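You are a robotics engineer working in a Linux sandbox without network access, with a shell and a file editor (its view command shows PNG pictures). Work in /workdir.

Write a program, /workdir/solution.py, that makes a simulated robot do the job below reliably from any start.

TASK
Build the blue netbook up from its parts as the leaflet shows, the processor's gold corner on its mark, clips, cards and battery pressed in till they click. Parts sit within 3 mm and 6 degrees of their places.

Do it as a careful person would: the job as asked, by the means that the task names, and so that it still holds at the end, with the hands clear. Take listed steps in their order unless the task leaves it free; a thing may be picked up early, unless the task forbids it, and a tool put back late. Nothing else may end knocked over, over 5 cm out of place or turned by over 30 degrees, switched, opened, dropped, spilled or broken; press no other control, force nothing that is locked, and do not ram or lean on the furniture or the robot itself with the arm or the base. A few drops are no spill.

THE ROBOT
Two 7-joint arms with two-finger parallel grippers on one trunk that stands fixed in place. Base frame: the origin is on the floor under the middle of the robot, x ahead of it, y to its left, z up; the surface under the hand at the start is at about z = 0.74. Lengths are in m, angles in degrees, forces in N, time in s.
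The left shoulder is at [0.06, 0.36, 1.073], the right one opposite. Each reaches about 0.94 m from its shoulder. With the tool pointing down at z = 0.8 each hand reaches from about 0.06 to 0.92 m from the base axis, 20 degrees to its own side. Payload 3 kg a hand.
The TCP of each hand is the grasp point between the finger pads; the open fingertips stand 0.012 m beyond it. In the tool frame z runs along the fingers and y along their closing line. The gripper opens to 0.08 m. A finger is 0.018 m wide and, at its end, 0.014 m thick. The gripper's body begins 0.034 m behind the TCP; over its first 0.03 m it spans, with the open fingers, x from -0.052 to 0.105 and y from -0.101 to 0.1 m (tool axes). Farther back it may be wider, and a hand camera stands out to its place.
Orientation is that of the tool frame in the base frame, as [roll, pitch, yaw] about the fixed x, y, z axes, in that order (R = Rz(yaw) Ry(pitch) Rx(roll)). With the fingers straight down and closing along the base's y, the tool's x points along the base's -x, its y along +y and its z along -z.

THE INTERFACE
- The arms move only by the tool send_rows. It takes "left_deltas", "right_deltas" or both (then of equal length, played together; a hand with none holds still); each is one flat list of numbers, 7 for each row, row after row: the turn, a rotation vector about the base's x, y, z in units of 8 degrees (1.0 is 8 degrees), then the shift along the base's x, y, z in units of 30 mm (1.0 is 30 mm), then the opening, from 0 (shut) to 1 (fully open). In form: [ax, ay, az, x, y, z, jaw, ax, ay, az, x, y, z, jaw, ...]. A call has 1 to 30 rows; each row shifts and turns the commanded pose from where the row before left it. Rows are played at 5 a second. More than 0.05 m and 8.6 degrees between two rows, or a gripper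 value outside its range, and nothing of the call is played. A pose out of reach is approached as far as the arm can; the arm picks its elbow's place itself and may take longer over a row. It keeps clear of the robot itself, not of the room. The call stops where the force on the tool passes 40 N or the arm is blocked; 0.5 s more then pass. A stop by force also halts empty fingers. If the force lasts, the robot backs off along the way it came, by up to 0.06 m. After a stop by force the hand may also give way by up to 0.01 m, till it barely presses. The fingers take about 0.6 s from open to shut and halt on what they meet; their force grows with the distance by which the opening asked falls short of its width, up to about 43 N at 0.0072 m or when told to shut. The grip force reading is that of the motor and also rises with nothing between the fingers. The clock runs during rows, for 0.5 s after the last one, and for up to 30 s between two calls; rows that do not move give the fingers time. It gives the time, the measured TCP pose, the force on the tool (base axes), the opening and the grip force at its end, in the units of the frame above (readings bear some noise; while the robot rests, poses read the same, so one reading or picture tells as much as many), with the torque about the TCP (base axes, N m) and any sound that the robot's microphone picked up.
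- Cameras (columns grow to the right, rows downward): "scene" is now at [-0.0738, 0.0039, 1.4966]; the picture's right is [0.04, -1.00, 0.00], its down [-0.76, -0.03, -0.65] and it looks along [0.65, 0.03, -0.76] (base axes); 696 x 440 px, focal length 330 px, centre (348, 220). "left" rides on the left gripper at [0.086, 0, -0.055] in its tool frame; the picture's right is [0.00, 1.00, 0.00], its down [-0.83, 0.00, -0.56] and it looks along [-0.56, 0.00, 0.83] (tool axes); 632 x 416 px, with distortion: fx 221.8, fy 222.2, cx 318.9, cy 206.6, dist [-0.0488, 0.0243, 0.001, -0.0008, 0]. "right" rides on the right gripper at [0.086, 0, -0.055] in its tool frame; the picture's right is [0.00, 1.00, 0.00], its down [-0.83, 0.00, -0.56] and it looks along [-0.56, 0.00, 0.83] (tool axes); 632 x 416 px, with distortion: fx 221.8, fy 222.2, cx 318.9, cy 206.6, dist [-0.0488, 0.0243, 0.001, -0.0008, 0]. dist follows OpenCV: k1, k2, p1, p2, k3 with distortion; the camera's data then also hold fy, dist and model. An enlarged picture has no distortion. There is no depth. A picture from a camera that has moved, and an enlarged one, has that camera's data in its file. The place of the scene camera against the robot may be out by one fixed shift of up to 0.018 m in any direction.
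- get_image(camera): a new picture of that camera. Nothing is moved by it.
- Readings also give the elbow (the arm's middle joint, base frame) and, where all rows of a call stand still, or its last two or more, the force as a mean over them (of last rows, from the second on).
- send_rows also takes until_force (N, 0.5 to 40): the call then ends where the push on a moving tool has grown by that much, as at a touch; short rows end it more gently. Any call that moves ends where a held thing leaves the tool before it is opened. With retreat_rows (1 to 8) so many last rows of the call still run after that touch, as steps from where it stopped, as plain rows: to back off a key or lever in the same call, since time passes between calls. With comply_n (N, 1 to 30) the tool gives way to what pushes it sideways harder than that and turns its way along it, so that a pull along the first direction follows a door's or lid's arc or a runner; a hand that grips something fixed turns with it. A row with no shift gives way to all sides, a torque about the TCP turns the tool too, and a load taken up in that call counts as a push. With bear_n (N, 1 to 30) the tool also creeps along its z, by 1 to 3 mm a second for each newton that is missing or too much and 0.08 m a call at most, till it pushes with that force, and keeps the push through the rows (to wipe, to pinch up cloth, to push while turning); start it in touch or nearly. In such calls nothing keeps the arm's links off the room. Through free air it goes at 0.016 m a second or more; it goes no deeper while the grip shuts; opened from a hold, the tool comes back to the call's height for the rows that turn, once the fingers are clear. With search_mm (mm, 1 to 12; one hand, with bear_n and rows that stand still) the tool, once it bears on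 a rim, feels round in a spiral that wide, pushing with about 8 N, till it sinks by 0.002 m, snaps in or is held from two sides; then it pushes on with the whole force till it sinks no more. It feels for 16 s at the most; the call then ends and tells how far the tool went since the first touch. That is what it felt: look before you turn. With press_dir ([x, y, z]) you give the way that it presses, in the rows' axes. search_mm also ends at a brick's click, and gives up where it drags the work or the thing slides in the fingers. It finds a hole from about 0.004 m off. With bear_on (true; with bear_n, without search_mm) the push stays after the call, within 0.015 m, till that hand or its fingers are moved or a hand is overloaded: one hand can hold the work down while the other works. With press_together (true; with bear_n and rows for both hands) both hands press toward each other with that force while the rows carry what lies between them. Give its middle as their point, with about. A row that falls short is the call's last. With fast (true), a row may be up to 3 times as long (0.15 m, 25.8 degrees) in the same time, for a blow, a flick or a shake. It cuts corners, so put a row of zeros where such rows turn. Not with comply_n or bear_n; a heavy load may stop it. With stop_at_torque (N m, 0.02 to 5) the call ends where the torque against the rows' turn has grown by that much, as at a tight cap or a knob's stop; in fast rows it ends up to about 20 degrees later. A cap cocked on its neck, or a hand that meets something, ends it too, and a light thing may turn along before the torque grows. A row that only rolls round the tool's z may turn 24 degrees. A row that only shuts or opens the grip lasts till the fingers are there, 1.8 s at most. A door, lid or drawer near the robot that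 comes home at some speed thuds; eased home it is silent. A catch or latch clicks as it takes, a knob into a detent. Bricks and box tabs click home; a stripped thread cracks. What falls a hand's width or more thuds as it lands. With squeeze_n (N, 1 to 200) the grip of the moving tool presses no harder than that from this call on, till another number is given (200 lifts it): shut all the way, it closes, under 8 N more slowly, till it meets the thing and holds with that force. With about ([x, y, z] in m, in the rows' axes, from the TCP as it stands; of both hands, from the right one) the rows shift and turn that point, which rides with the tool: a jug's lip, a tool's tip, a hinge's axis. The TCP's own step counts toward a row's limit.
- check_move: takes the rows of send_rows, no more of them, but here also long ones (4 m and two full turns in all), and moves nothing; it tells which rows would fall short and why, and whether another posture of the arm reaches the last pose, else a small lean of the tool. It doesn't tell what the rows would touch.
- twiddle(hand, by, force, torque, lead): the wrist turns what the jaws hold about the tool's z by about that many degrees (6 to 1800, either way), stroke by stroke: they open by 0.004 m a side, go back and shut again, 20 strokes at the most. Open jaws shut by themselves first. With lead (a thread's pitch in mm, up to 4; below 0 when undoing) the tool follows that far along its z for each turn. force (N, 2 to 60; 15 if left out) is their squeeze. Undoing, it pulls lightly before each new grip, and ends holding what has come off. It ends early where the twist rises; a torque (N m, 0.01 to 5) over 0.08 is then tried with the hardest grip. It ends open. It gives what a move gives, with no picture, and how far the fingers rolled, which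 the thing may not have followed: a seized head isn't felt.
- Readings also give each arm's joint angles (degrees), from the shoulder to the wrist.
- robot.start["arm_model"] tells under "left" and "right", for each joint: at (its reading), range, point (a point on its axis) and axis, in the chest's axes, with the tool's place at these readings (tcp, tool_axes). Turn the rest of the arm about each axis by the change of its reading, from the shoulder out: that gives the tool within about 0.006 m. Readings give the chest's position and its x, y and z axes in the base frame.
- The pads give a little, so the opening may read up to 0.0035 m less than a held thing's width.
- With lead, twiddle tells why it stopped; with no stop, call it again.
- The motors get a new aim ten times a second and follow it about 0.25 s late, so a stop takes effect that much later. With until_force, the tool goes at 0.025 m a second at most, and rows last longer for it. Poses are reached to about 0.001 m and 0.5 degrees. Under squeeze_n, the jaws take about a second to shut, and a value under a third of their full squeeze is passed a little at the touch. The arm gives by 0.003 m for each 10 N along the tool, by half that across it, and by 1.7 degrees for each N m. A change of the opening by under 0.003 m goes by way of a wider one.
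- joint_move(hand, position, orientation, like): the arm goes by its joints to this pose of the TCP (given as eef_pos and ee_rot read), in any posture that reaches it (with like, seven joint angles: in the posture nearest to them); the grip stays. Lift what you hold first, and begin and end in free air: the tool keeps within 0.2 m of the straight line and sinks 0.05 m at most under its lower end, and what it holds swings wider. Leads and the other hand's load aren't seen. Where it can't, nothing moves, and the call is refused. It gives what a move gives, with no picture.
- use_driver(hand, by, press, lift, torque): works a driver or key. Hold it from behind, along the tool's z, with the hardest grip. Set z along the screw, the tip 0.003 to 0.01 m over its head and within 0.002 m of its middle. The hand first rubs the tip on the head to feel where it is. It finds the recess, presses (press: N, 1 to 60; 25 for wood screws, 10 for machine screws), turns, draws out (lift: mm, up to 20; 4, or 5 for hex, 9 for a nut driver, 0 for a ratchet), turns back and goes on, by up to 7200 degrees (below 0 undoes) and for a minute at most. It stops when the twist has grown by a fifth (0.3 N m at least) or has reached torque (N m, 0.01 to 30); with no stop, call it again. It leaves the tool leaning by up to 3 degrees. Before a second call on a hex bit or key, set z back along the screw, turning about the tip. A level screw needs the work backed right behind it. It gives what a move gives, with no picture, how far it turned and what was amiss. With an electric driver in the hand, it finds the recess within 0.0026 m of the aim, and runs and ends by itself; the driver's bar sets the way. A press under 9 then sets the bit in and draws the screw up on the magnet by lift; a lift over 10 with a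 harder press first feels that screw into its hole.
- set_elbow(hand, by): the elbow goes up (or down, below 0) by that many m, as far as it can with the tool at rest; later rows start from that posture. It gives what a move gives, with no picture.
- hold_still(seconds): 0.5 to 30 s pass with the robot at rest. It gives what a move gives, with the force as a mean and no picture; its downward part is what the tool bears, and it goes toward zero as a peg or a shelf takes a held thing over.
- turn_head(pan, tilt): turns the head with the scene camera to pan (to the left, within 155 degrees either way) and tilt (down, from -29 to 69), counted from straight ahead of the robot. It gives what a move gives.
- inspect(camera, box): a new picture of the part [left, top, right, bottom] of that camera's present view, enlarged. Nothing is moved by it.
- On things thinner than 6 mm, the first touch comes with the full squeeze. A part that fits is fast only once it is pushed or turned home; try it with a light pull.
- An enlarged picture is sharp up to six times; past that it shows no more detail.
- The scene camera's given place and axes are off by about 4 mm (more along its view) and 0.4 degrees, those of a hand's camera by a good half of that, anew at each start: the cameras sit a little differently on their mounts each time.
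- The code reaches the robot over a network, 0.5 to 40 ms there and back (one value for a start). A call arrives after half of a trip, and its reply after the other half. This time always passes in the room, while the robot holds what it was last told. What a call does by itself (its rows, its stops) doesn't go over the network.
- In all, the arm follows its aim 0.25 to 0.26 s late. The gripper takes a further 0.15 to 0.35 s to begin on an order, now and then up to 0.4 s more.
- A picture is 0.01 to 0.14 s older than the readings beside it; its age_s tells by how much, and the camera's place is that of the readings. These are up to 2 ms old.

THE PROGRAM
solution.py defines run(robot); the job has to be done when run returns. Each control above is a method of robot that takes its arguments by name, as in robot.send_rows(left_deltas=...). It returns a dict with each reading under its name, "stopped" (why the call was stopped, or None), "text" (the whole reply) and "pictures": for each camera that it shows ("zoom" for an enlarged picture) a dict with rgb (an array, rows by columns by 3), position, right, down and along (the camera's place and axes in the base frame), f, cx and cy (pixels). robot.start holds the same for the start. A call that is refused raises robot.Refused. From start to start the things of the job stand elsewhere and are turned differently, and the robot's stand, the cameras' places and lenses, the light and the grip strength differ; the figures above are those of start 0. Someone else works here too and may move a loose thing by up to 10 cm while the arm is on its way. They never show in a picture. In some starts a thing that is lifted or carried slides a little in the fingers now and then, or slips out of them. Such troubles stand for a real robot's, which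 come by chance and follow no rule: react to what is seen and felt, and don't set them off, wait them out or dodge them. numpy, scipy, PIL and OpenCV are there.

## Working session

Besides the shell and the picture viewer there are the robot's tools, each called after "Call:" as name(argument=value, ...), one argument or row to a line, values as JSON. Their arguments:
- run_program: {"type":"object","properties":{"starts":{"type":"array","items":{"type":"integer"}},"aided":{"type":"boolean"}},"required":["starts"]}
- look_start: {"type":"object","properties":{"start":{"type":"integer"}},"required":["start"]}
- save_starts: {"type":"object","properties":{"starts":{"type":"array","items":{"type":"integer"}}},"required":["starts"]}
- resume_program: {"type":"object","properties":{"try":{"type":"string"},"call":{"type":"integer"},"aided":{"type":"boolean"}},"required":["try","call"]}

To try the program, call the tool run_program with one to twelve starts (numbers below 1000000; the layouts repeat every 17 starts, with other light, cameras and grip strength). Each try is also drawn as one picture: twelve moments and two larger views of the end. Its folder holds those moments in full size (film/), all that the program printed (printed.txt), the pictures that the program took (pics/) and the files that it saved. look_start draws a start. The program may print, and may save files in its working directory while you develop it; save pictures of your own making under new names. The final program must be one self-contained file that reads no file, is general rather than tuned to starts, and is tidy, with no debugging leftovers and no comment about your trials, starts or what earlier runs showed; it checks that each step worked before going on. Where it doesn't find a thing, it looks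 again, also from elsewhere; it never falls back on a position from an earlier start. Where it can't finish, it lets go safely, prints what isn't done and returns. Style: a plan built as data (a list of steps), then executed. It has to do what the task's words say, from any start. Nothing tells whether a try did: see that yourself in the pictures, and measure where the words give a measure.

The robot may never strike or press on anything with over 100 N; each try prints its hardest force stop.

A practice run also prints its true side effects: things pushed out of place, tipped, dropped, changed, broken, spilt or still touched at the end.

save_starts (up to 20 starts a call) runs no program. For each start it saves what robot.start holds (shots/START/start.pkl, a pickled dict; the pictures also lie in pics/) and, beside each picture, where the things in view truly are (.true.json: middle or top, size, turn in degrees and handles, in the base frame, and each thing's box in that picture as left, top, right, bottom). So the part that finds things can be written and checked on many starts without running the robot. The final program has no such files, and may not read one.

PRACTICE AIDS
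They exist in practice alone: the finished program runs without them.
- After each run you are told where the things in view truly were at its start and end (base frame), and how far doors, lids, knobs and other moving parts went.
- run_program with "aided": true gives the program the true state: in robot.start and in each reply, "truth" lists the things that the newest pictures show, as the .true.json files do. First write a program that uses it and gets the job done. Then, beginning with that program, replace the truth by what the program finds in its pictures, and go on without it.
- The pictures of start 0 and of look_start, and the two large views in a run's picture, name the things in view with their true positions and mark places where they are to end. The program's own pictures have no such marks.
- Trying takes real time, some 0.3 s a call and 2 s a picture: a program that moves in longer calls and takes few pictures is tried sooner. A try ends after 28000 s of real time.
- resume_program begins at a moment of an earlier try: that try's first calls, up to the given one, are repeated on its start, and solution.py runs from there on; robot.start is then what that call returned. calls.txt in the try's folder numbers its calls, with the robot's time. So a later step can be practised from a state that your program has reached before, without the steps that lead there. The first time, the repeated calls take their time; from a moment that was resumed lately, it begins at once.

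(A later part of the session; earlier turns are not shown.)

```bash
cd /workdir && cat src/b_vision.py
```

```text
# ---------------------------------------------------------------- seeing

class View:
    """An undistorted picture with its camera.

    robot: the robot's own bodies that may show in it. backdrop: the bodies on which a part that is sought may lie.
    """

    def __init__(self, picture, given, mount, gain, robot):
        self.given, self.pose, self.robot, self.backdrop = given, given @ mount, robot, ()
        self.focal, self.centre = picture['f'], np.array([picture['cx'], picture['cy']]) - 0.5
        self.rgb = (picture['rgb'] * gain).astype(np.float32)

    def project(self, points, pose=None):
        local = apply(inv(self.pose if pose is None else pose), points)
        return self.centre + self.focal * local[..., :2] / np.maximum(local[..., 2:], 1)

    def rays(self, pixels):
        return np.c_[(pixels - self.centre) / self.focal, np.ones(len(pixels))] @ self.pose[:3, :3].T

    def margin(self, pixels):
        """How far inside the picture the pixels lie."""
        return np.minimum(pixels, np.array(self.rgb.shape[1::-1]) - 1 - pixels).min(-1)

    def holds(self, pixels, margin=0):
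        return self.margin(pixels) >= margin

    def pixel_size(self, point):
        return apply(inv(self.pose), point)[2] / self.focal

    def sample(self, pixels, blur=0.0):
        image = cv2.GaussianBlur(self.rgb, (0, 0), blur) if blur > 0.3 else self.rgb
        return cv2.remap(image, pixels.astype(np.float32), None, cv2.INTER_LINEAR, borderMode=cv2.BORDER_REPLICATE)


class Edges:
    """The edges of a posed shape that a view should show, and the colour step expected at each."""

    def __init__(self, shape, pose, view, others):
        bodies, eye = [(shape, pose), *others, *view.robot], view.pose[:3, 3]
        world = apply(pose, shape.points)
        keep = np.flatnonzero(view.holds(view.project(world), 4))
        rays = world[keep] - eye
        keep = keep[(1 - cast(bodies, eye, rays)[0]) * norm(rays, axis=1) < 0.4]
        pixels = view.project(world[keep])
        along = view.project(apply(pose, shape.points[keep] + 0.1 * shape.tangents[keep])) - pixels
        normals = along[:, ::-1] * [1, -1] / (norm(along, axis=1, keepdims=True) + 1e-9)
        before, after = (cast(bodies, eye, view.rays(pixels + s * 1.2 * normals), view.backdrop)[1] for s in (-1, 1))
        clear = norm(after - before, axis=1) > 45
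        self.view, self.points, self.normals = view, shape.points[keep][clear], normals[clear]
        self.before, self.after = before[clear], after[clear]
        step = self.after - self.before
        light = step.mean(1, keepdims=True)
        # Shadows change the lightness, so it counts for less where the hue changes too.
        telling = step - light * np.interp(norm(step - light, axis=1, keepdims=True), (15, 45), (0, 0.75))
        self.steps = telling / norm(telling, axis=1, keepdims=True)
        self.contrast = (step * self.steps).sum(1)
        self.found = self.weights = None

    def across(self, pose, camera=None):
        """Each edge point's place in the picture, measured across its edge."""
        return (self.view.project(apply(pose, self.points), camera) * self.normals).sum(1)

    def profiles(self, pose, reach):
        """The strength of the expected colour step, and its merit, every half pixel across each edge."""
        offsets = np.arange(-2 * reach - 8, 2 * reach + 9) / 2
        pixels = self.view.project(apply(pose, self.points))
        strips = self.view.sample(pixels[:, None] + offsets[:, None] * self.normals[:, None], 0.6)
        rise = gaussian_filter1d(np.einsum('nkc,nc->nk', strips, self.steps), 1.5, axis=1, order=1)
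        strength = (9 * rise / self.contrast[:, None])[:, 8:-8]
        unlike = ((strips[:, 4:-12] - self.before[:, None]) ** 2 + (strips[:, 12:-4] - self.after[:, None]) ** 2)
        return strength, np.clip(strength, 0, 0.6) * (0.15 + 0.85 / (1 + unlike.sum(-1) / 70 ** 2))

    def measure(self, pose, reach):
        """Find each edge in the picture, up to reach pixels from where the pose puts it."""
        strength, merit = self.profiles(pose, reach)
        offsets = np.arange(1 - 2 * reach, 2 * reach) / 2
        left, middle, right = strength[:, :-2], strength[:, 1:-1], strength[:, 2:]
        merit = merit[:, 1:-1] * (middle > left) * (middle >= right) * np.exp(-(offsets / reach) ** 2)
        best = np.arange(len(merit)), merit.argmax(1)
        shift = (right - left)[best] / np.maximum(4 * (2 * middle - left - right)[best], 1e-6)
        self.found = self.across(pose) + offsets[best[1]] + np.clip(shift, -0.5, 0.5)
        self.weights = np.clip((middle[best] - 0.1) / 0.3, 0, 1) * (merit[best] > 0)

    def misses(self, pose, camera=None):
        return self.across(pose, camera) - self.found


def search(edges, posed):
    """The change of pose, in units of its spread, under which most edges fall on their colour steps."""
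    rates = np.vstack([np.array([e.across(posed(d)) - e.across(posed(-d)) for d in np.eye(6) / 2]).T for e in edges])
    reach = int(np.clip(3 * norm(rates, axis=1).max(), 3, 80))
    merit = np.vstack([e.profiles(posed(np.zeros(6)), reach)[1] for e in edges])
    some = slice(None, None, len(rates) // 300 + 1)
    random, best = np.random.default_rng(0), np.zeros((1, 6))
    for width in (1.2, 0.6, 0.3, 0.15, 0.07):
        table = gaussian_filter1d(merit[some], max(1, reach * width / 16), axis=1)
        trials = np.repeat(best, 3000 // len(best), 0) + width * random.standard_normal((3000, 6))
        columns = np.clip(np.rint(2 * (rates[some] @ trials.T + reach)), 0, 4 * reach).astype(int)
        score = np.take_along_axis(table, columns, 1).mean(0) * (1 - 0.004 * (trials ** 2).sum(1))
        best = trials[np.argsort(-score)[:30]]
    return best[0]


def fit(shape, pose, views, spread, others=(), pivot=None):
    """Fit a shape's edges to pictures. spread: how far it may be shifted along and turned about a pivot's axes.

    Returns the pose and the share of the visible edges that the pictures bear out.
    """
    pivot = pose @ at(*shape.middle) if pivot is None else pivot
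    pixel, local = min(view.pixel_size(pivot[:3, 3]) for view in views), inv(pivot) @ pose

    def posed(change):
        return pivot @ twist(change * spread) @ local

    def residuals(change):
        misses = np.concatenate([e.misses(posed(change)) for e in edges])
        robust = np.sign(misses) * np.sqrt(weights * np.log1p((misses / 0.7) ** 2))
        return np.r_[robust * np.sqrt(15 / (weights.sum() + 15)) / (0.4 + 0.1 / pixel), change]

    change = np.zeros(6)
    for reach in (None, 4, 3, 2):
        if reach in (None, 4):
            edges = [Edges(shape, posed(change), view, others) for view in views]
            edges = [e for e in edges if len(e.points) > 8]
        if not edges:
            return pose, 0.0
        if reach is None:
            change = search(edges, posed)
            continue
        for e in edges:
            e.measure(posed(change), reach)
        weights = np.concatenate([e.weights for e in edges])
        change = least_squares(residuals, change, method='lm', max_nfev=60).x
    agreeing = weights * (np.abs(np.concatenate([e.misses(posed(change)) for e in edges])) < 1 + 0.25 / pixel)
    return posed(change), agreeing.sum() / max(len(agreeing), 30)


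def tones(rgb):
    """Lightness and two colour differences."""
    mix = np.float32([[0.33, 0.34, 0.33], [0.9, -0.9, 0], [0.45, 0.45, -0.9]])
    return rgb.astype(np.float32) @ mix.T


def evidence(shape, pose, views, others):
    """How much better, from -1 to 1, the colours in the pictures are explained with a posed shape than without it."""
    steps, gains = np.linspace(-1.1, 1.1, 36) * shape.radius, []
    for view in views:
        eye, around = view.pose[:3, 3], [*others, *view.robot]
        points = apply(rigid(apply(pose, shape.middle), view.pose[:3, :3]), level_grid(steps, steps, 0))
        pixels, rays = view.project(points), (points - eye).reshape(-1, 3)
        (near, own), (far, behind) = cast([(shape, pose)], eye, rays), cast(around, eye, rays)
        seen, shown = view.sample(pixels).reshape(-1, 3), (near < far) & view.holds(pixels).ravel()
        a, b = (np.minimum(norm(tones(seen - colour) * [0.5, 1, 1], axis=1) / 50, 1) for colour in (behind, own))
        gains += list(np.nan_to_num(a - b)[shown])
    return sum(gains) / max(len(gains), 150 * len(views))


def top_view(views, plane, scale):
    """What the pictures show on a level grid of points, and what their backdrop would show there."""
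    seen, behind = (np.tile(np.float32(GROUND), plane.shape[:2] + (1,)) for _ in range(2))
    pixels = [view.project(plane) for view in views]
    margins = np.array([view.margin(p) for view, p in zip(views, pixels)])
    for view, p, margin in zip(views, pixels, margins):
        best, eye = (margin > 0) & (margin == margins.max(0)), view.pose[:3, 3]
        if best.any():
            seen[best] = view.sample(p, 0.4 * scale / view.pixel_size(plane[best].mean(0)))[best]
            behind[best] = cast(view.backdrop, eye, plane[best] - eye)[1]
    return tones(seen - GROUND), cv2.GaussianBlur(tones(np.nan_to_num(behind - GROUND)), (0, 0), 0.7)


def candidates(shape, views, rest, centre, half, scale, yaws, count):
    """The poses, lying flat at height rest, where the shape's top best explains what the backdrop doesn't."""
    size = int(shape.radius / scale) + 4
    xs, ys = (np.arange(-h - size * scale, h + size * scale, scale) + c for c, h in zip(centre, half))
    plane = level_grid(xs, ys, rest + shape.high[2] * 0.7)
    seen, behind = top_view(views, plane, scale)
    news = seen - behind
    correlate = partial(cv2.matchTemplate, method=cv2.TM_CCORR)

    fine = (np.arange(3 * (2 * size + 1)) - 3 * size - 1) * scale / 3
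    depth, colour = shape.cast(ZENITH, level_grid(fine, fine, 0).reshape(-1, 3) + shape.middle - ZENITH)
    drawn = np.c_[tones(np.nan_to_num(colour - GROUND)), np.isfinite(depth)]
    drawn = np.float32(drawn).reshape(len(fine), len(fine), 4)
    mixed, square = np.dstack([news, -(behind * news).sum(-1)]), np.dstack([-2 * behind, (behind ** 2).sum(-1)])
    energy, best, best_yaw = (news ** 2).sum(-1), -1.0, 0.0
    for yaw in yaws:
        spin = cv2.getRotationMatrix2D((3 * size + 1,) * 2, -yaw, 1)
        small = cv2.resize(cv2.warpAffine(drawn, spin, drawn.shape[:2]), (2 * size + 1,) * 2,
                           interpolation=cv2.INTER_AREA)
        mask = np.maximum(small[..., 3], 0.6 * cv2.dilate(small[..., 3], np.ones((5, 5))))
        pattern = cv2.GaussianBlur(small, (0, 0), 0.5)
        weighted = pattern * mask[..., None]
        light, own_light = correlate(news[..., 0], mask), weighted[..., 0].sum()
        own = (weighted * pattern)[..., :3].sum()
        if behind.any():
            own_light = own_light - correlate(behind[..., 0], weighted[..., 3])
            own = own + correlate(square, weighted * pattern[..., 3:])
        discount = 0.91 / mask.sum()
        shared = correlate(mixed, weighted) - discount * light * own_light
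        score = 2 * shared / (correlate(energy, mask) + own - discount * (light ** 2 + own_light ** 2))
        best, best_yaw = np.maximum(score, best), np.where(score > best, yaw, best_yaw)
    found = []
    for _ in range(count):
        row, column = np.unravel_index(best.argmax(), best.shape)
        pose = at(xs[column + size], ys[row + size], rest, best_yaw[row, column]) @ at(*-shape.middle[:2])
        found.append((pose, best[row, column]))
        cv2.circle(best, (int(column), int(row)), int(min(shape.high[:2] - shape.low[:2]) * 0.8 / scale), -1, -1)
    return found


def calibrate(views, chassis):
    """How a hand camera truly sits on its mount, from several pictures of the chassis.

    Returns the mount's correction, the chassis' pose and the typical miss in pixels.
    """
    shape, p = SHAPES['chassis'], np.zeros(9)

    def misses(p):
        pose = chassis @ at(p[6], p[7], 0, p[8])
        return np.concatenate([e.weights * e.misses(pose, e.view.given @ twist(p)) for e in edges])

    for spread in ((5, 5, 3, 0.2, 0.2, 1), (1.5, 1.5, 1, 0.1, 0.1, 0.4)):
        edges = []
        for view in views:
            pose, share = fit(shape, chassis @ at(p[6], p[7], 0, p[8]), [view], spread)
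            if share > 0.5:
                edges.append(Edges(shape, pose, view, ()))
                edges[-1].measure(pose, 2)
                edges[-1].weights *= np.abs(edges[-1].misses(pose)) < 1
        if len(edges) < 3:
            return np.eye(4), chassis, np.inf
        p = least_squares(lambda p: np.r_[misses(p) * 0.1, p[:3] / 3, p[3:6] / 0.2], p, method='lm').x
        for view in views:
            view.pose = view.given @ twist(p)
    return twist(p), chassis @ at(p[6], p[7], 0, p[8]), np.sqrt(np.mean(misses(p) ** 2))


def relief(first, second, origin, normal):
    """The points that stand out from a plane, from two pictures taken side by side along it."""
    eye, base = first.pose[:3, 3], second.pose[:3, 3] - first.pose[:3, 3]
    across = np.cross(normal, base) / norm(base)
    frame, scale = rigid(origin, np.c_[np.cross(across, normal), across, normal]), 1.5
    steps = np.arange(-650, 650, scale)
    plane = apply(frame, level_grid(steps, steps, 0))
    pixels = [view.project(plane) for view in (first, second)]
    grey = [np.uint8(np.clip(view.sample(p).mean(-1) * 0.8, 0, 255)) for view, p in zip((first, second), pixels)]
    matcher = cv2.StereoSGBM_create(-8, 80, 7, 300, 2500, 1, 31, 15, 200, 1)
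    shift = matcher.compute(*grey) / 16
    columns, rows = np.meshgrid(*[np.arange(len(steps), dtype=np.float32)] * 2)
    a = np.float32(grey[0])
    b = cv2.remap(np.float32(grey[1]), columns - np.float32(shift), rows, cv2.INTER_LINEAR)
    a, b = (cv2.Sobel(cv2.GaussianBlur(image, (0, 0), 1), -1, 1, 0) / 8 for image in (a, b))
    aa, bb, ab = (cv2.blur(image, (7, 7)) for image in (a * a, b * b, a * b))
    sure = (shift > -8) & (np.abs(a) > 2.5) & (2 * ab > 0.9 * (aa + bb))
    sure &= first.holds(pixels[0], 8) & (pixels[0][..., 1] < 255) & second.holds(pixels[1], 8)
    rise = shift[sure] * scale / (norm(base) + shift[sure] * scale)
    return plane[sure] + (eye - plane[sure]) * rise[:, None]


def clutter(views):
    """The places on the table that none of the pictures shows bare."""
    grid = level_grid(range(300, 1000, 6), range(-560, 560, 6), TABLE)
    bare = np.zeros(grid.shape[:2], bool)
    for view in views:
        pixels = view.project(grid)
        tone = tones(view.sample(pixels, 2) - GROUND)
        bare |= view.holds(pixels) & (np.abs(tone[..., 0] + 10) < 35) & (norm(tone[..., 1:], axis=-1) < 11)
    return grid[~bare]
```

```bash
cd /workdir && cat src/c_arm.py src/d_plan.py
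```

```text
# ---------------------------------------------------------------- the arms

FINGERTIPS = rigid([0, 0, 12.3], np.diag([-1.0, 1, -1]))
# The boxes that the gripper with its camera, and the wrist, take up: x from, x to, half y, underside.
GRIPPER = ((-36, 36, 107, 42), (0, 60, 50, 42), (-111, 0, 20, 48))
HAND_BODY = (*GRIPPER, (-95, 95, 95, 105))
HAND_LENGTH = 320  # from the fingertips to the back of the wrist


class Setback(Exception):
    """Something went otherwise than planned."""


def finger_boxes(opening):
    return (-9.7, 9.7, opening / 2 + 14.5, 0), (-12, 12, opening / 2 + 28, 24)


def intrusion(hand, boxes, points):
    """How far a hand must rise for its boxes (x from, x to, half y, underside) to be over the table and the points."""
    corners = [(x, y, low) for *ends, half, low in boxes for x in ends for y in (-half, half)]
    up, rise = hand[2, :3] + 1e-9, TABLE - apply(hand, corners)[:, 2].min()
    x, y, z = (apply(inv(hand), points) / up).T
    for *ends, half, low in boxes:
        (near, far), side = sorted(ends / up[0]), abs(half / up[1])
        enter = np.maximum(np.maximum(x - far, y - side), z - HAND_LENGTH / up[2])
        leave = np.minimum(np.minimum(x - near, y + side), z - low / up[2])
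        rise = leave[leave > enter].max(initial=rise)
    return rise


class Arm:
    """One arm. Its pose is that of the fingertips: z up along the fingers, y along their closing line.

    sounds: the list, shared by both arms, of the latches heard to take (snap) and to let go (pop).
    load: the part in the fingers. held: its pose in the hand. girth: the opening at which it was gripped.
    """

    def __init__(self, robot, side, sounds):
        self.robot, self.side, self.sounds, self.sign = robot, side, sounds, 1 if side == 'left' else -1
        self.shoulder, self.home = np.array([60, 360 * self.sign, 1073]), at(520, 260 * self.sign, 930)
        self.load, self.held, self.girth = None, None, 0
        self.read(robot.start)
        self.lens = robot.start['pictures'][side]
        u, _, v = np.linalg.svd(np.stack([self.lens[axis] for axis in ('right', 'down', 'along')], 1))
        self.camera = inv(self.pose) @ rigid(np.array(self.lens['position']) * 1000, u @ v)
        self.mount, self.gain, self.opening, self.parked = np.eye(4), np.ones(3), 0, False

    def read(self, reply):
        rotation = Rotation.from_euler('xyz', reply[self.side + '_ee_rot'], degrees=True).as_matrix()
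        self.pose = rigid(np.array(reply[self.side + '_eef_pos']) * 1000, rotation) @ FINGERTIPS
        self.width = reply[self.side + '_width'] * 1000
        self.force = np.array(reply[self.side + '_contact_force'])
        self.elbow, self.joints = np.array(reply[self.side + '_elbow']) * 1000, reply[self.side + '_joint angles']
        self.sounds += re.findall('snap|pop', str(reply.get('heard')))
        self.steady = False
        if self.load:
            self.load.pose = self.pose @ self.held
            if self.width < max(self.girth - 4, self.girth / 2):
                fallen, self.load = self.load, None
                fallen.pose, fallen.astray = fallen.level(TABLE + 3), True
                raise Setback(f'the {fallen.name} slipped out of the fingers')

    def azimuth(self, point):
        return np.degrees(np.arctan2(point[1] - self.shoulder[1], point[0] - self.shoulder[0]))

    def roll(self, pose):
        """How far the wrist's last joint is from the middle of its range."""
        return wrap(yaw_of(pose) - self.azimuth(pose[:3, 3]) + 45 * self.sign)

    def strain(self, pose):
        """0 for a pose that is easily reached, more near the limits of the elbow and wrist, infinite beyond them."""
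        reach = (self.shoulder - pose[:3, 3]) @ pose[:3, :3] - [0, 0, 219]
        aside, along, roll = norm(reach[:2]) - 88, reach[2], abs(self.roll(pose))
        stretch = np.hypot(aside, along)
        if not 235 < stretch < 710 or roll > 152:
            return np.inf
        bend = np.degrees(np.arctan2(aside, along) - np.arccos((stretch ** 2 + 47600) / (786 * stretch))) - 12
        return max(0, stretch - 670) / 20 + max(0, roll - 130) / 20 if bend > -24 else np.inf

    def line(self, start, goal, step=45):
        """Poses from start to goal, a row apart, that turn the way the wrist can."""
        yaws = [self.roll(p) + self.azimuth(p[:3, 3]) - 45 * self.sign for p in (start, goal)]
        a, b = (np.r_[p[:3, 3], turn_of(p[:3, :3] @ turn([0, 0, -yaw])), yaw] for p, yaw in zip((start, goal), yaws))
        count = int(np.ceil(max(norm((b - a)[:3]) / step, norm((b - a)[3:]) / 7.5, 1) - 1e-6))
        return [rigid(p[:3], turn(p[3:6]) @ turn([0, 0, p[6]])) for p in np.linspace(a, b, count + 1)[1:]]

    def send(self, path, **options):
        """Play a path from where the hand stands. Returns whether something in its way stopped it."""
        tools = [pose @ inv(FINGERTIPS) for pose in (self.pose, *path)]
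        rows = [[*turn_of(b[:3, :3] @ a[:3, :3].T) / 8, *(b - a)[:3, 3] / 30, min(self.opening / 80, 1)]
                for a, b in zip(tools, tools[1:])]
        for first in range(0, len(rows), 30):
            deltas = np.round(rows[first:first + 30], 6).ravel().tolist()
            reply = self.robot.send_rows(**{self.side + '_deltas': deltas}, **options)
            self.read(reply)
            if reply['stopped']:
                return 'left the tool' not in reply['stopped']
        return False

    def move(self, goal, step=45, **options):
        return self.send(self.line(self.pose, goal, step), **options)

    def misses(self, goal):
        miss = inv(goal) @ self.pose
        return norm(miss[:3, 3]) > 8 or norm(turn_of(miss[:3, :3])) > 3

    def square(self):
        """Bring the elbow back over the arm if it has swung out, since the joints' ranges run out there."""
        if abs((self.elbow - self.shoulder) @ turn([0, 0, self.azimuth(self.pose[:3, 3])])[:, 1]) > 110:
            self.read(self.robot.set_elbow(hand=self.side, by=0.2))

    def swing(self, goal):
        """Go through free air by the joints, and end with the elbow over the arm."""
        tool = goal @ inv(FINGERTIPS)
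        like = [-self.sign * self.azimuth(goal[:3, 3]), 0, 0, 140, 0, 50, self.sign * self.roll(goal) - 45]
        self.read(self.robot.joint_move(
            hand=self.side, position=(tool[:3, 3] / 1000).tolist(), like=[float(angle) for angle in like],
            orientation=Rotation.from_matrix(tool[:3, :3]).as_euler('xyz', degrees=True).tolist()))

    def unwind(self):
        """If the forearm has rolled over, rise and go back by the joints to the usual posture."""
        if abs(self.joints[4]) > 120:
            self.lift(120, 20)
            self.swing(self.home)

    def lift(self, height, step=5):
        self.move(raised(self.pose, height), step)

    def lower(self, depth, force=3):
        """Go slowly straight down, till a touch at the farthest. Returns whether there was one."""
        return self.move(raised(self.pose, -max(1, round(depth))), 1, until_force=force)

    def settle(self, goal):
        """Correct the pose, in the whole millimetres and half degrees that the arm takes."""
        for _ in range(3):
            shift, spin = (goal - self.pose)[:3, 3], turn_of(goal[:3, :3] @ self.pose[:3, :3].T)
            shift, spin = np.rint(shift) * (np.abs(shift) > 0.55), np.rint(2 * spin) / 2 * (np.abs(spin) > 0.3)
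            if not (shift[:2].any() or spin.any()):
                break
            self.move(rigid(self.pose[:3, 3] + shift, turn(spin) @ self.pose[:3, :3]), 5)
        if norm((goal - self.pose)[:3, 3] * [1, 1, 0.5]) > 2.5:
            raise Setback("the hand doesn't get there")

    def jaws(self, opening, **options):
        self.opening = opening
        self.send([self.pose], **options)

    def release(self, opening=None):
        """Open just enough to leave what is held, and draw back."""
        self.load = None
        self.jaws(opening or self.width + 3.6)
        self.send(self.line(self.pose, raised(self.pose, 9), 3) + [raised(self.pose, 20), raised(self.pose, 35)])

    def picture(self, points=None, box=(0, 0, 632, 416)):
        """A view from the hand's camera, enlarged so that it just holds the points, or else to a box."""
        if not self.steady:
            self.read(self.robot.hold_still(seconds=0.5))
            self.steady = True
        if points is not None:
            size = np.array(self.lens['rgb'].shape[1::-1])
            local = apply(inv(self.pose @ self.camera @ self.mount), points)
            pixels = self.lens['f'] * local[:, :2] / np.maximum(local[:, 2:], 10) + [self.lens['cx'], self.lens['cy']]
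            low, high = np.clip(pixels.min(0) - 8, 0, size), np.clip(pixels.max(0) + 8, 0, size)
            half = size / 2 * max(0.2, ((high - low) / size).max())
            middle = np.clip((low + high) / 2, half, size - half)
            box = np.r_[middle - half, middle + half]
        zoom = self.robot.inspect(camera=self.side, box=[int(v) for v in np.rint(box)])['pictures']['zoom']
        fingers = [(FINGER, self.pose @ at(yaw=yaw) @ at(y=self.width / 2)) for yaw in (0, 180)]
        return View(zoom, self.pose @ self.camera, self.mount, self.gain, [(PALM, self.pose), *fingers])

    def stance(self, eye, yaw, pitch=0):
        """The hand's pose that puts its camera at eye."""
        return rigid(eye, turn([0, 0, yaw]) @ turn([0, pitch, 0])) @ at(*-self.camera[:3, 3])

    def facing(self, point, distance, yaw, slant, pitch=0):
        """The hand's pose from which the camera sees a point at that slant from the vertical."""
        yaw += self.azimuth(point)
        return self.stance(point + turn([0, 0, yaw]) @ turn([0, -slant, 0]) @ [0, 0, distance], yaw, pitch)


# ---------------------------------------------------------------- the job

@dataclass(frozen=True)
class Kind:
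    """What is known of a sort of part.

    grips: where the fingertips go (x, y, z), the yaw of their closing line from the part's y, and the width there.
    top: where to press on it. rest: how high it is laid out.
    twins: in how many turns it looks much the same. turns: in how many it fits.
    perches: it stays on its seat only once it has clicked.
    """
    grips: tuple = ()
    top: tuple = ()
    rest: float = 0
    twins: int = 2
    turns: int = 1
    perches: bool = False


ROUND = 24  # the turns that are tried for a round part
KINDS = {
    'chassis': Kind(),
    'main board': Kind(((0, 0, 7.4, 90, 55.6), (0, 0, -1, 0, 56)), (0, 0, 5.4), rest=TRAY),
    'processor': Kind(((0, 0, 1.2, 0, 30), (0, 0, 1.2, 90, 30)), (0, 0, 3.4), rest=TRAY, twins=4),
    'fan': Kind(((0, 2, 4, 90, 52), (0, -4.2, 5, 90, 52), (0, 0, 4, 0, 50)), (0, 0, 10), twins=8),
    'heat sink': Kind(((0, 68, 1, 90, 9), (0, 50, 1, 90, 9), (0, 32, 1, 90, 9)), (0, 6, 4.2), rest=6, twins=1),
    'clip': Kind(((0, 0, 1, 0, 12),), (0, 0, 5.6), twins=1, turns=ROUND, perches=True),
    'memory module': Kind(((0, 0, 0.3, 0, 30), (0, 0, 0.3, 90, 68)), (0, 0, 3.6), rest=TRAY),
    'wireless card': Kind(((0, 0, 0.3, 0, 22), (0, 0, 0.3, 90, 30)), (0, 0, 3.6), rest=TRAY),
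    'storage card': Kind(((0, 0, 0.3, 0, 22), (0, 0, 0.3, 90, 42)), (0, 0, 3.6), rest=TRAY),
    'clock cell': Kind(((0, 0, 0.8, 0, 20),), (0, 0, 3.2), rest=TRAY, twins=1, turns=ROUND),
    'USB board': Kind(((-3.5, 0, 3.7, 90, 15.2), (-2, 0, 0.3, 0, 26)), (-2, 0, 6.9), rest=TRAY),
    'speaker': Kind(((0, 0, 4.5, 0, 22), (0, 0, 5, 90, 30)), (0, 0, 10), twins=1, turns=2),
    'battery': Kind(((0, 0, 5, 0, 42), (-25, 0, 5, 0, 42)), (0, 0, 10.4)),
}


@dataclass(frozen=True)
class Step:
    """One part to put in. seat: its place in its base. rim: how far over that its pins or guides begin."""
    part: str
    base: str
    seat: tuple
    rim: float
    click: bool = False


PLAN = [
    Step('main board', 'chassis', (0, -10, 11.6), 6.4),
    Step('processor', 'main board', (0, 0, 3.6), 1.8),
    Step('fan', 'chassis', (-40, 46.9, 10), 7.8),
    Step('fan', 'chassis', (40, 46.9, 10), 7.8),
    Step('heat sink', 'main board', (0, 0, 7.1), 6.1),
    Step('clip', 'main board', (-26, 0, 8.7), 4.5, click=True),
    Step('clip', 'main board', (26, 0, 8.7), 4.5, click=True),
    Step('memory module', 'main board', (-70, 6, 4), 2.6, click=True),
    Step('memory module', 'main board', (70, 6, 4), 2.6, click=True),
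    Step('wireless card', 'chassis', (101, 35, 20), 2.6, click=True),
    Step('storage card', 'chassis', (101, 66, 20), 2.6, click=True),
    Step('clock cell', 'chassis', (-102, 34, 18), 2.2),
    Step('USB board', 'chassis', (-103, 64, 17), 6.2),
    Step('speaker', 'chassis', (-105, -66, 10), 7.8),
    Step('speaker', 'chassis', (105, -66, 10), 7.8),
    Step('battery', 'chassis', (0, -64, 10), 4.5, click=True),
]
```

```bash
cd /workdir && cat src/e_bench.py
```

```text
# ---------------------------------------------------------------- the bench

FIXED = 0.02  # the spread of a coordinate that is known
STANDPOINTS = ((0, 0), (40, 110), (-30, -120), (-70, 30))  # where one survey after another looks from
UPSETS = (0, 180, 75, -75)  # how far about its length a part that has fallen may be turned over


@dataclass(eq=False)
class Thing:
    """A part or the chassis.

    merit: how well it showed when it was found. astray: its place is only a guess.
    handled: it has been in the fingers. failed: how often each grip on it has come to nothing.
    """
    name: str
    pose: np.ndarray
    built_in: bool = False
    merit: float = 0
    astray: bool = False
    handled: bool = False
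    failed: Counter = field(default_factory=Counter)

    @property
    def shape(self):
        return SHAPES[self.name]

    @property
    def middle(self):
        return apply(self.pose, self.shape.middle)

    @property
    def may_tumble(self):
        return self.handled and self.shape.radius < 45

    def corners(self, margin=0):
        low, high = self.shape.low - [margin, margin, 0], self.shape.high + [margin, margin, 0]
        return apply(self.pose, list(product(*zip(low, high))))

    def level(self, height):
        """Its pose if it lay face up, in the same heading, with its middle at that height."""
        heading = np.degrees(np.arctan2(self.pose[1, 0], self.pose[0, 0]))
        return at(*self.middle[:2], height, heading) @ at(*-self.shape.middle)

    def near(self, point, margin):
        """The corners of as much of it as lies near a point."""
        local, centre = apply(inv(self.pose), self.corners(margin)), apply(inv(self.pose), point)
        return apply(self.pose, np.clip(local, centre - 75, centre + 75))

    def covers(self, points, margin=0):
        local = apply(inv(self.pose), points)[..., :2]
        return ((local > self.shape.low[:2] - margin) & (local < self.shape.high[:2] + margin)).all(-1)


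def doubt(name, shift, rise, tilt, yaw):
    """The spread of a part's pose; a round part's yaw is of no account."""
    return np.array([shift, shift, rise, tilt, tilt, FIXED if KINDS[name].turns == ROUND else yaw])


def spun(shape, pose, spin):
    """A pose turned about the shape's middle, by a rotation vector in the shape's axes."""
    return pose @ at(*shape.middle) @ twist([0, 0, 0, *spin]) @ at(*-shape.middle)


def recognise(name, shape, pose, views, spread, others=()):
    """Fit a part in each of the turns in which it looks much the same, and keep the best."""
    twins = KINDS[name].twins
    fits = [fit(shape, spun(shape, pose, (0, 0, 360 * k / twins)), views, spread, others) for k in range(twins)]
    return max(fits, key=itemgetter(1))


def tumbles(thing, views, others):
    """Fits of a part as it might lie askew or on edge."""
    name, shape, level = thing.name, thing.shape, thing.level(thing.middle[2])
    tilts = (35, 70) if KINDS[name].turns == ROUND else (35, 70, 110)
    for tilt, way, yaw in product(tilts, range(0, 360, 60), (0, 180)[:KINDS[name].twins]):
        pose = spun(shape, spun(shape, level, tilt * turn([0, 0, way])[:, 0]), (0, 0, yaw))
        pose = fit(shape, pose, views, doubt(name, 4, 4, 14, 8), others)[0]
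        yield fit(shape, pose, views, doubt(name, 1, 1, 5, 3), others)


def detect(name, shape, views, centre, half, count, backdrop=(), upset=0):
    """The likeliest finds of a sort of part, the best first.

    With a backdrop, it may lie askew on that. upset: how far it is turned over from lying flat.
    """
    kind, scale = KINDS[name], float(np.clip(shape.radius / 18, 1.5, 5))
    turns, lie = 1 if upset % 180 else kind.turns, twist([0, 0, 0, upset, 0, 0])
    lie = raised(lie, shape.low[2] - apply(lie, shape.points)[:, 2].min())
    yaws = [0] if turns == ROUND else np.arange(0, 360 / turns, 12 if shape.radius < 50 else 5)
    spread = doubt(name, scale + 1, 1, FIXED, 5 if shape.radius < 50 else 2.5)
    if name in ('main board', 'heat sink'):
        spread[2:5] = 4, 4, 2
    if backdrop:
        spread = doubt(name, scale + 2, 7, min(12, 500 / shape.radius), spread[5])
    for view in views:
        view.backdrop = backdrop
    found, outline = [], joined([(shape, lie)]) if upset else shape
    for rest in (0, TRAY, 2 * TRAY) if backdrop else (kind.rest,):
        for pose, score in candidates(outline, views, TABLE + rest, centre, half, scale, yaws, count):
            middle = apply(pose, outline.middle)
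            showing = [view for view in views if view.holds(view.project(middle))]
            showing.sort(key=lambda view: view.pixel_size(middle) + 0.003 * norm(view.project(middle) - [316, 207]))
            if showing:
                pose, share = recognise(name, shape, pose @ lie, showing[:2], spread)
                if backdrop and share > 0.25:
                    pose, share = max((pose, share), fit(shape, pose, showing[:2], spread), key=itemgetter(1))
                if share > 0.4:
                    gain = evidence(shape, pose, showing[:2], backdrop) if backdrop else 0
                    found.append(Thing(name, pose, merit=score + share + gain))
                    found[-1].score = score  # dev
    return sorted(found, key=attrgetter('merit'), reverse=True)


class Bench:
    """What lies on the table, and how to get about over it and look at it.

    cloud: points on whatever else stands there. marks: the places that aren't bare.
    hull: the room that a hand is given in free air; it grows if the hand meets something.
    """

    def __init__(self, robot):
        self.sounds = []
        self.arms = [Arm(robot, side, self.sounds) for side in ('left', 'right')]
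        self.active, self.chassis, self.things, self.mistaken = self.arms[0], None, [], []
        self.cloud, self.marks, self.standpoints = np.zeros((0, 3)), np.zeros((0, 3)), cycle(STANDPOINTS)
        self.hull = np.array(HAND_BODY) + [-5, 5, 5, 0]

    def bodies(self, but=None):
        return [(thing.shape, thing.pose) for thing in self.things if thing is not but]

    def obstacles(self, but=None, over=0):
        points = [apply(pose, shape.surface) for shape, pose in self.bodies(but)]
        return np.vstack([self.cloud[self.cloud[:, 2] > TABLE + over], *points])

    def room(self, arm):
        """The boxes that are to stay clear round a hand and its fingers in free air."""
        return [*self.hull, (-15, 15, max(arm.opening, arm.width) / 2 + 25, -15)]

    def park(self, arm):
        if not arm.parked:
            if arm.pose[2, 3] < 920 or arm.pose[0, 3] > 620:
                self.cross(arm, arm.home)
            arm.swing(at(330, 500 * arm.sign, 990))
            arm.parked = True

    def travel(self, arm, goal):
        """Bring a hand to a pose, with the other arm out of its way."""
        self.park(self.arms[arm is self.arms[0]])
        if arm.parked:
            arm.swing(arm.home)
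        self.active, arm.parked = arm, False
        self.cross(arm, goal)

    def cross(self, arm, goal):
        """Go up, across and down to a pose, by the lowest way that is clear."""
        boxes, level = self.room(arm), TABLE + 45
        if arm.load:
            low, high = (f(apply(inv(arm.pose), arm.load.corners(8)), 0) for f in (np.min, np.max))
            boxes.append((low[0], high[0], max(-low[1], high[1]), low[2] - 10))
            level += max(0, arm.pose[2, 3] - arm.load.corners()[:, 2].min())
        points, best = self.obstacles(arm.load)[::3], (np.inf, None, None)
        for lift in range(0, 200, 25):
            ends = [raised(pose, max(0, level + lift - pose[2, 3])) for pose in (arm.pose, goal)]
            for stops in (ends, [ends[0], at(-100) @ ends[0], at(-100) @ ends[1], ends[1]]):
                path = [pose for a, b in zip(stops, stops[1:]) for pose in arm.line(a, b, 30 if arm.load else 45)]
                if stops is ends or all(np.isfinite(arm.strain(pose)) for pose in stops[1:-1]):
                    worst = max(0, *(intrusion(pose, boxes, points) for pose in path))
                    if worst + lift / 20 < best[0]:
                        best = worst + lift / 20, ends[0], path
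            if best[0] <= (lift + 25) / 20:
                break
        _, above, path = best
        legs = [arm.line(arm.pose, above, 25)] if above[2, 3] > arm.pose[2, 3] + 2 else []
        legs += [path] + ([arm.line(path[-1], goal, 20)] if path[-1][2, 3] > goal[2, 3] + 2 else [])
        for leg in legs:
            if arm.send(leg):
                self.hull += [-8, 8, 8, 0]
                arm.move(at(-60, 0, 30) @ arm.pose, 15)
                raise Setback('the hand met something on its way')
            arm.square()
            if arm.misses(leg[-1]) and (arm.move(leg[-1], 10) or arm.misses(leg[-1])):
                arm.unwind()
                raise Setback("the hand doesn't get there")

    def arm_for(self, thing):
        """The arm to look at a thing with."""
        busy = self.active.load or thing.middle[1] * self.active.sign > -100
        return self.active if busy else self.arms[self.active is self.arms[0]]

    def hides(self, eye, point):
        """Whether something tall stands between an eye and a point."""
        line, tall = np.linspace(point, eye, 30), self.cloud[self.cloud[:, 2] > point[2] + 25]
        return ((norm(tall[:, None, :2] - line[:, :2], axis=2) < 8) & (tall[:, 2:] > line[:, 2])).any(1).sum() > 3

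    def standpoints_round(self, arm, point, distance, slant):
        """Two poses from which the camera sees a point from either side, if there are such."""
        points, here = self.obstacles(arm.load), np.clip(arm.roll(arm.pose) - 45 * arm.sign, -60, 60)
        angles = (55, slant, 0), (35, 35, 0), (35, 35, -20), (22, 45, -30)
        for choosy, farther, centre, (yaw, lean, pitch) in product(
                (True, False), (1, 1.25, 1.6), (here, 0, 60, -60, 120, -120), angles):
            poses = [arm.facing(point, distance * farther, centre + side * yaw, lean, pitch) for side in (-1, 1)]
            if all(np.isfinite(arm.strain(pose)) and intrusion(pose, self.room(arm), points) < -10
                   and not (choosy and self.hides((pose @ arm.camera)[:3, 3], point)) for pose in poses):
                return sorted(poses, key=lambda pose: abs(arm.roll(pose) - arm.roll(arm.pose)))
        return []

    def overlook(self, arm, shift):
        """Pictures of one side of the table: pairs of whole ones, and enlarged ones."""
        pairs, details = [], []
        arm.opening = 0
        for x, pitch in ((450, 14), (640, 3)):
            self.travel(arm, arm.stance((x + shift[0], (230 + shift[1]) * arm.sign, 1100), 0, pitch))
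            first = arm.picture()
            details += [arm.picture(box=(left, 40, left + 320, 250)) for left in (20, 296)]
            arm.move(at(35, -35 * arm.sign) @ arm.pose)
            pairs.append((first, arm.picture()))
        return pairs, details

    def skyline(self, arm):
        """The upper parts of the tall things at the back of one side of the table."""
        self.travel(arm, arm.stance((540, 280 * arm.sign, 1100), 0, -45))
        first = arm.picture()
        arm.move(at(0, -50 * arm.sign) @ arm.pose)
        points = relief(first, arm.picture(), (1150, 280 * arm.sign, 900), (-1, 0, 0))
        return points[points[:, 2] > TABLE + 70]

    def tune(self, arm, pairs, details):
        """Take the table's colour for the camera's white balance, and the chassis for how it is mounted."""
        pixels = pairs[0][0].project(level_grid(range(330, 800, 10), range(-400, 400, 10), TABLE))
        balance = GROUND / np.median(pairs[0][0].sample(pixels)[pairs[0][0].holds(pixels)], 0)
        arm.gain, views = arm.gain * balance, [*details, *pairs[0], *pairs[1]]
        for view in views:
            view.rgb *= balance
        found = detect('chassis', SHAPES['chassis'], details, (600, 0), (260, 300), 4)
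        if not found:
            raise Setback("the chassis isn't seen")
        chassis, shots = found[0], [pair[0] for pair in pairs]
        for yaw, distance, slant, pitch in ((60, 240, 22, 0), (-30, 260, 25, 20), (-120, 240, 22, 0), (0, 150, 38, 0)):
            self.travel(arm, arm.facing(chassis.middle, distance, yaw * arm.sign, slant, pitch))
            shots.append(arm.picture(chassis.corners(5)))
        arm.mount, chassis.pose, miss = calibrate(shots, raised(chassis.pose, TABLE - chassis.pose[2, 3]))
        note('tuned', arm.side, miss, six(arm.mount), six(chassis.pose))
        if miss > 1:
            raise Setback("the camera couldn't be set against the chassis")
        for view in views:
            view.pose = view.given @ arm.mount
        return Thing('chassis', chassis.pose, built_in=True)

    def survey(self, lost=None):
        """Find the loose parts and what else stands on the table, each time from other standpoints.

        lost: a sort of part that may lie anyhow, and on anything.
        """
        if self.chassis:
            self.find_chassis()
        pairs, views, cloud, shift, chassis = [], [], [], next(self.standpoints), self.chassis
        for arm in self.arms:
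            wide, details = self.overlook(arm, shift)
            chassis = self.chassis or self.tune(arm, wide, details)
            cloud.append(self.skyline(arm))
            cloud += [relief(a, b, (*a.pose[:2, 3] + [250, 0], TABLE), (0, 0, 1)) for a, b in wide]
            pairs, views = pairs + wide, views + details
        found = [thing for thing in self.things if not thing.built_in]
        self.chassis, self.things = chassis, [thing for thing in self.things if thing.built_in] or [chassis]
        wanted = Counter(step.part for step in PLAN) - Counter(thing.name for thing in self.things)
        fallen = {thing.name for thing in self.mistaken if thing.may_tumble} & {lost}
        for name, upset in [*product(wanted, [0]), *product(fallen, [180])]:
            found += detect(name, SHAPES[name], views, (640, 0), (330, 540), wanted[name] + 3,
                            self.bodies() if name == lost else (), upset)
        for thing in sorted(found, key=self.credit, reverse=True):
            if wanted[thing.name] and not self.among(thing, self.things):
                wanted[thing.name] -= 1
                thing.handled |= thing.name in fallen
                self.things.append(thing)
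                note('  seen', thing.name, thing.merit, six(thing.pose).round())
        cloud, marks = np.vstack(cloud), clutter([view for pair in pairs for view in pair])
        cloud = cloud[cloud[:, 2] > TABLE + 18]
        for thing in self.things:
            cloud = cloud[~thing.covers(cloud, 10) | (cloud[:, 2] > TABLE + 60)]
            marks = marks if KINDS[thing.name].rest else marks[~thing.covers(marks, 14)]
        cells, counts = np.unique(np.rint(cloud / 5), axis=0, return_counts=True)
        self.cloud, self.marks = cells[counts > 2] * 5, marks

    @staticmethod
    def among(thing, others):
        """Whether a find is one of those things over again."""
        return any(norm((thing.middle - other.middle)[:2]) < (12 if other.name == thing.name else 8)
                   and (other.name == thing.name or not other.built_in) for other in others)

    def credit(self, find):
        return find.merit - 0.6 * self.among(find, self.mistaken)

    def seek(self, thing, shape):
        """Look round the place where a thing was. Returns its pose, or None."""
        arm, views, centre = self.arm_for(thing), [], thing.middle
        for pose in self.standpoints_round(arm, centre, 270 + shape.radius / 2, 16):
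            self.travel(arm, pose)
            views.append(arm.picture(centre + np.array(list(product((-1, 1), (-1, 1), [0]))) * (110 + shape.radius)))
        others, finds = [other for other in self.things if other is not thing], []
        backdrop = () if thing is self.chassis else self.bodies(thing)
        for upset in UPSETS if thing.may_tumble else (0,):
            if views and all(self.credit(find) < 2 for find in finds):
                found = detect(thing.name, shape, views, centre[:2], (135, 135), 3, backdrop, upset)
                finds += [find for find in found if not self.among(find, others)]
        for find in sorted(finds, key=self.credit, reverse=True)[:2]:  # dev
            note('  seek', thing.name, find.merit, six(find.pose).round())
        return max(finds, key=self.credit).pose if finds else None

    def shift_chassis(self, pose):
        shift = pose @ inv(self.chassis.pose)
        for thing in self.things:
            if thing.built_in:
                thing.pose = shift @ thing.pose

    def find_chassis(self):
        """Find the chassis anew, with what is in it by now."""
        whole = joined((thing.shape, inv(self.chassis.pose) @ thing.pose) for thing in self.things if thing.built_in)
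        pose = self.seek(self.chassis, whole)
        if pose is None:
            raise Setback("the chassis isn't seen")
        self.shift_chassis(at(*pose[:2, 3], TABLE, yaw_of(pose)))

    def follow(self, base, views):
        """Bring the place of the chassis up to date, and then that of a base in it. Returns whether it is seen."""
        before = base.pose  # dev
        pose, share = fit(self.chassis.shape, self.chassis.pose, views, doubt('chassis', 2.5, FIXED, FIXED, 0.8),
                          self.bodies(self.chassis))
        if share > 0.45:
            self.shift_chassis(pose)
            if base is not self.chassis:
                base.pose = fit(base.shape, base.pose, views, doubt(base.name, 0.3, FIXED, FIXED, 0.15),
                                self.bodies(base))[0]
        note('  follow', share, six(inv(before) @ base.pose)[[0, 1, 5]])
        return share > 0.45

    def measure(self, thing, views):
        """Fit a part to views of it, as it was thought to lie or else anyhow. Returns whether they bear it out."""
        name, shape, others = thing.name, thing.shape, self.bodies(thing)
        spread = doubt(name, 2.5, 2, min(5, 200 / shape.radius), min(4, 200 / shape.radius))

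        def worth(fitted):
            return fitted[1] + evidence(shape, fitted[0], views, others) - min(tilt_of(fitted[0]), 60) / 400

        best = recognise(name, shape, thing.pose, views, spread, others)
        pose, share = best  # dev
        note(' examine', name, share, six(pose) - [0, 0, TABLE, 0, 0, 0], tilt_of(pose), evidence(shape, pose, views, others))
        if thing.may_tumble:
            fits = [best]
            for _ in range(2):
                fits.append(recognise(name, shape, spun(shape, fits[-1][0], (180, 0, 0)), views, spread, others))
            best = max(fits, key=worth)
            if best[1] < 0.55 or (thing.astray and worth(best) < 1.1):
                askew = max(tumbles(thing, views, others), key=worth)[0]
                best = max(best, recognise(name, shape, askew, views, doubt(name, 1, 1, 2, 2), others), key=worth)
            if best[1] != share:  # dev
                note(' tumbled', best[1], six(best[0]) - [0, 0, TABLE, 0, 0, 0], tilt_of(best[0]), worth(best))
        pose, share = best
        if share < 0.5 if tilt_of(pose) < 40 else share < 0.42 or worth(best) < 0.75:
            return False
        alike = KINDS[name].turns == ROUND and tilt_of(pose) > 90  # a plain disc is the same either way up
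        thing.pose = spun(shape, pose, (180, 0, 0)) if alike else pose
        return True

    def examine(self, thing, base):
        """Measure a part from two sides, and look round if it isn't where it was. Returns the views."""
        for _ in range(3):
            last, pose = thing.pose, self.seek(thing, thing.shape) if thing.astray else thing.pose
            if pose is None:
                break
            thing.pose = pose
            arm, inside, views, wide = self.arm_for(thing), self.chassis.covers(thing.middle), [], []
            for pose in self.standpoints_round(arm, thing.middle, 150 + 0.7 * thing.shape.radius, 26):
                self.travel(arm, pose)
                views.append(arm.picture(thing.corners(15)))
                wide += [arm.picture(self.chassis.corners())] if inside else []
            if wide and not self.follow(base, views + wide):
                before = self.chassis.pose
                self.find_chassis()
                thing.pose = self.chassis.pose @ inv(before) @ thing.pose
                continue
            if views and self.measure(thing, views):
                thing.astray = False
                return views
            if thing.astray:
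                self.mistaken.append(Thing(thing.name, thing.pose))
            thing.pose, thing.astray = last, True
        self.things.remove(thing)
        self.mistaken.append(thing)
        raise Setback(f"the {thing.name} isn't where it was")
```

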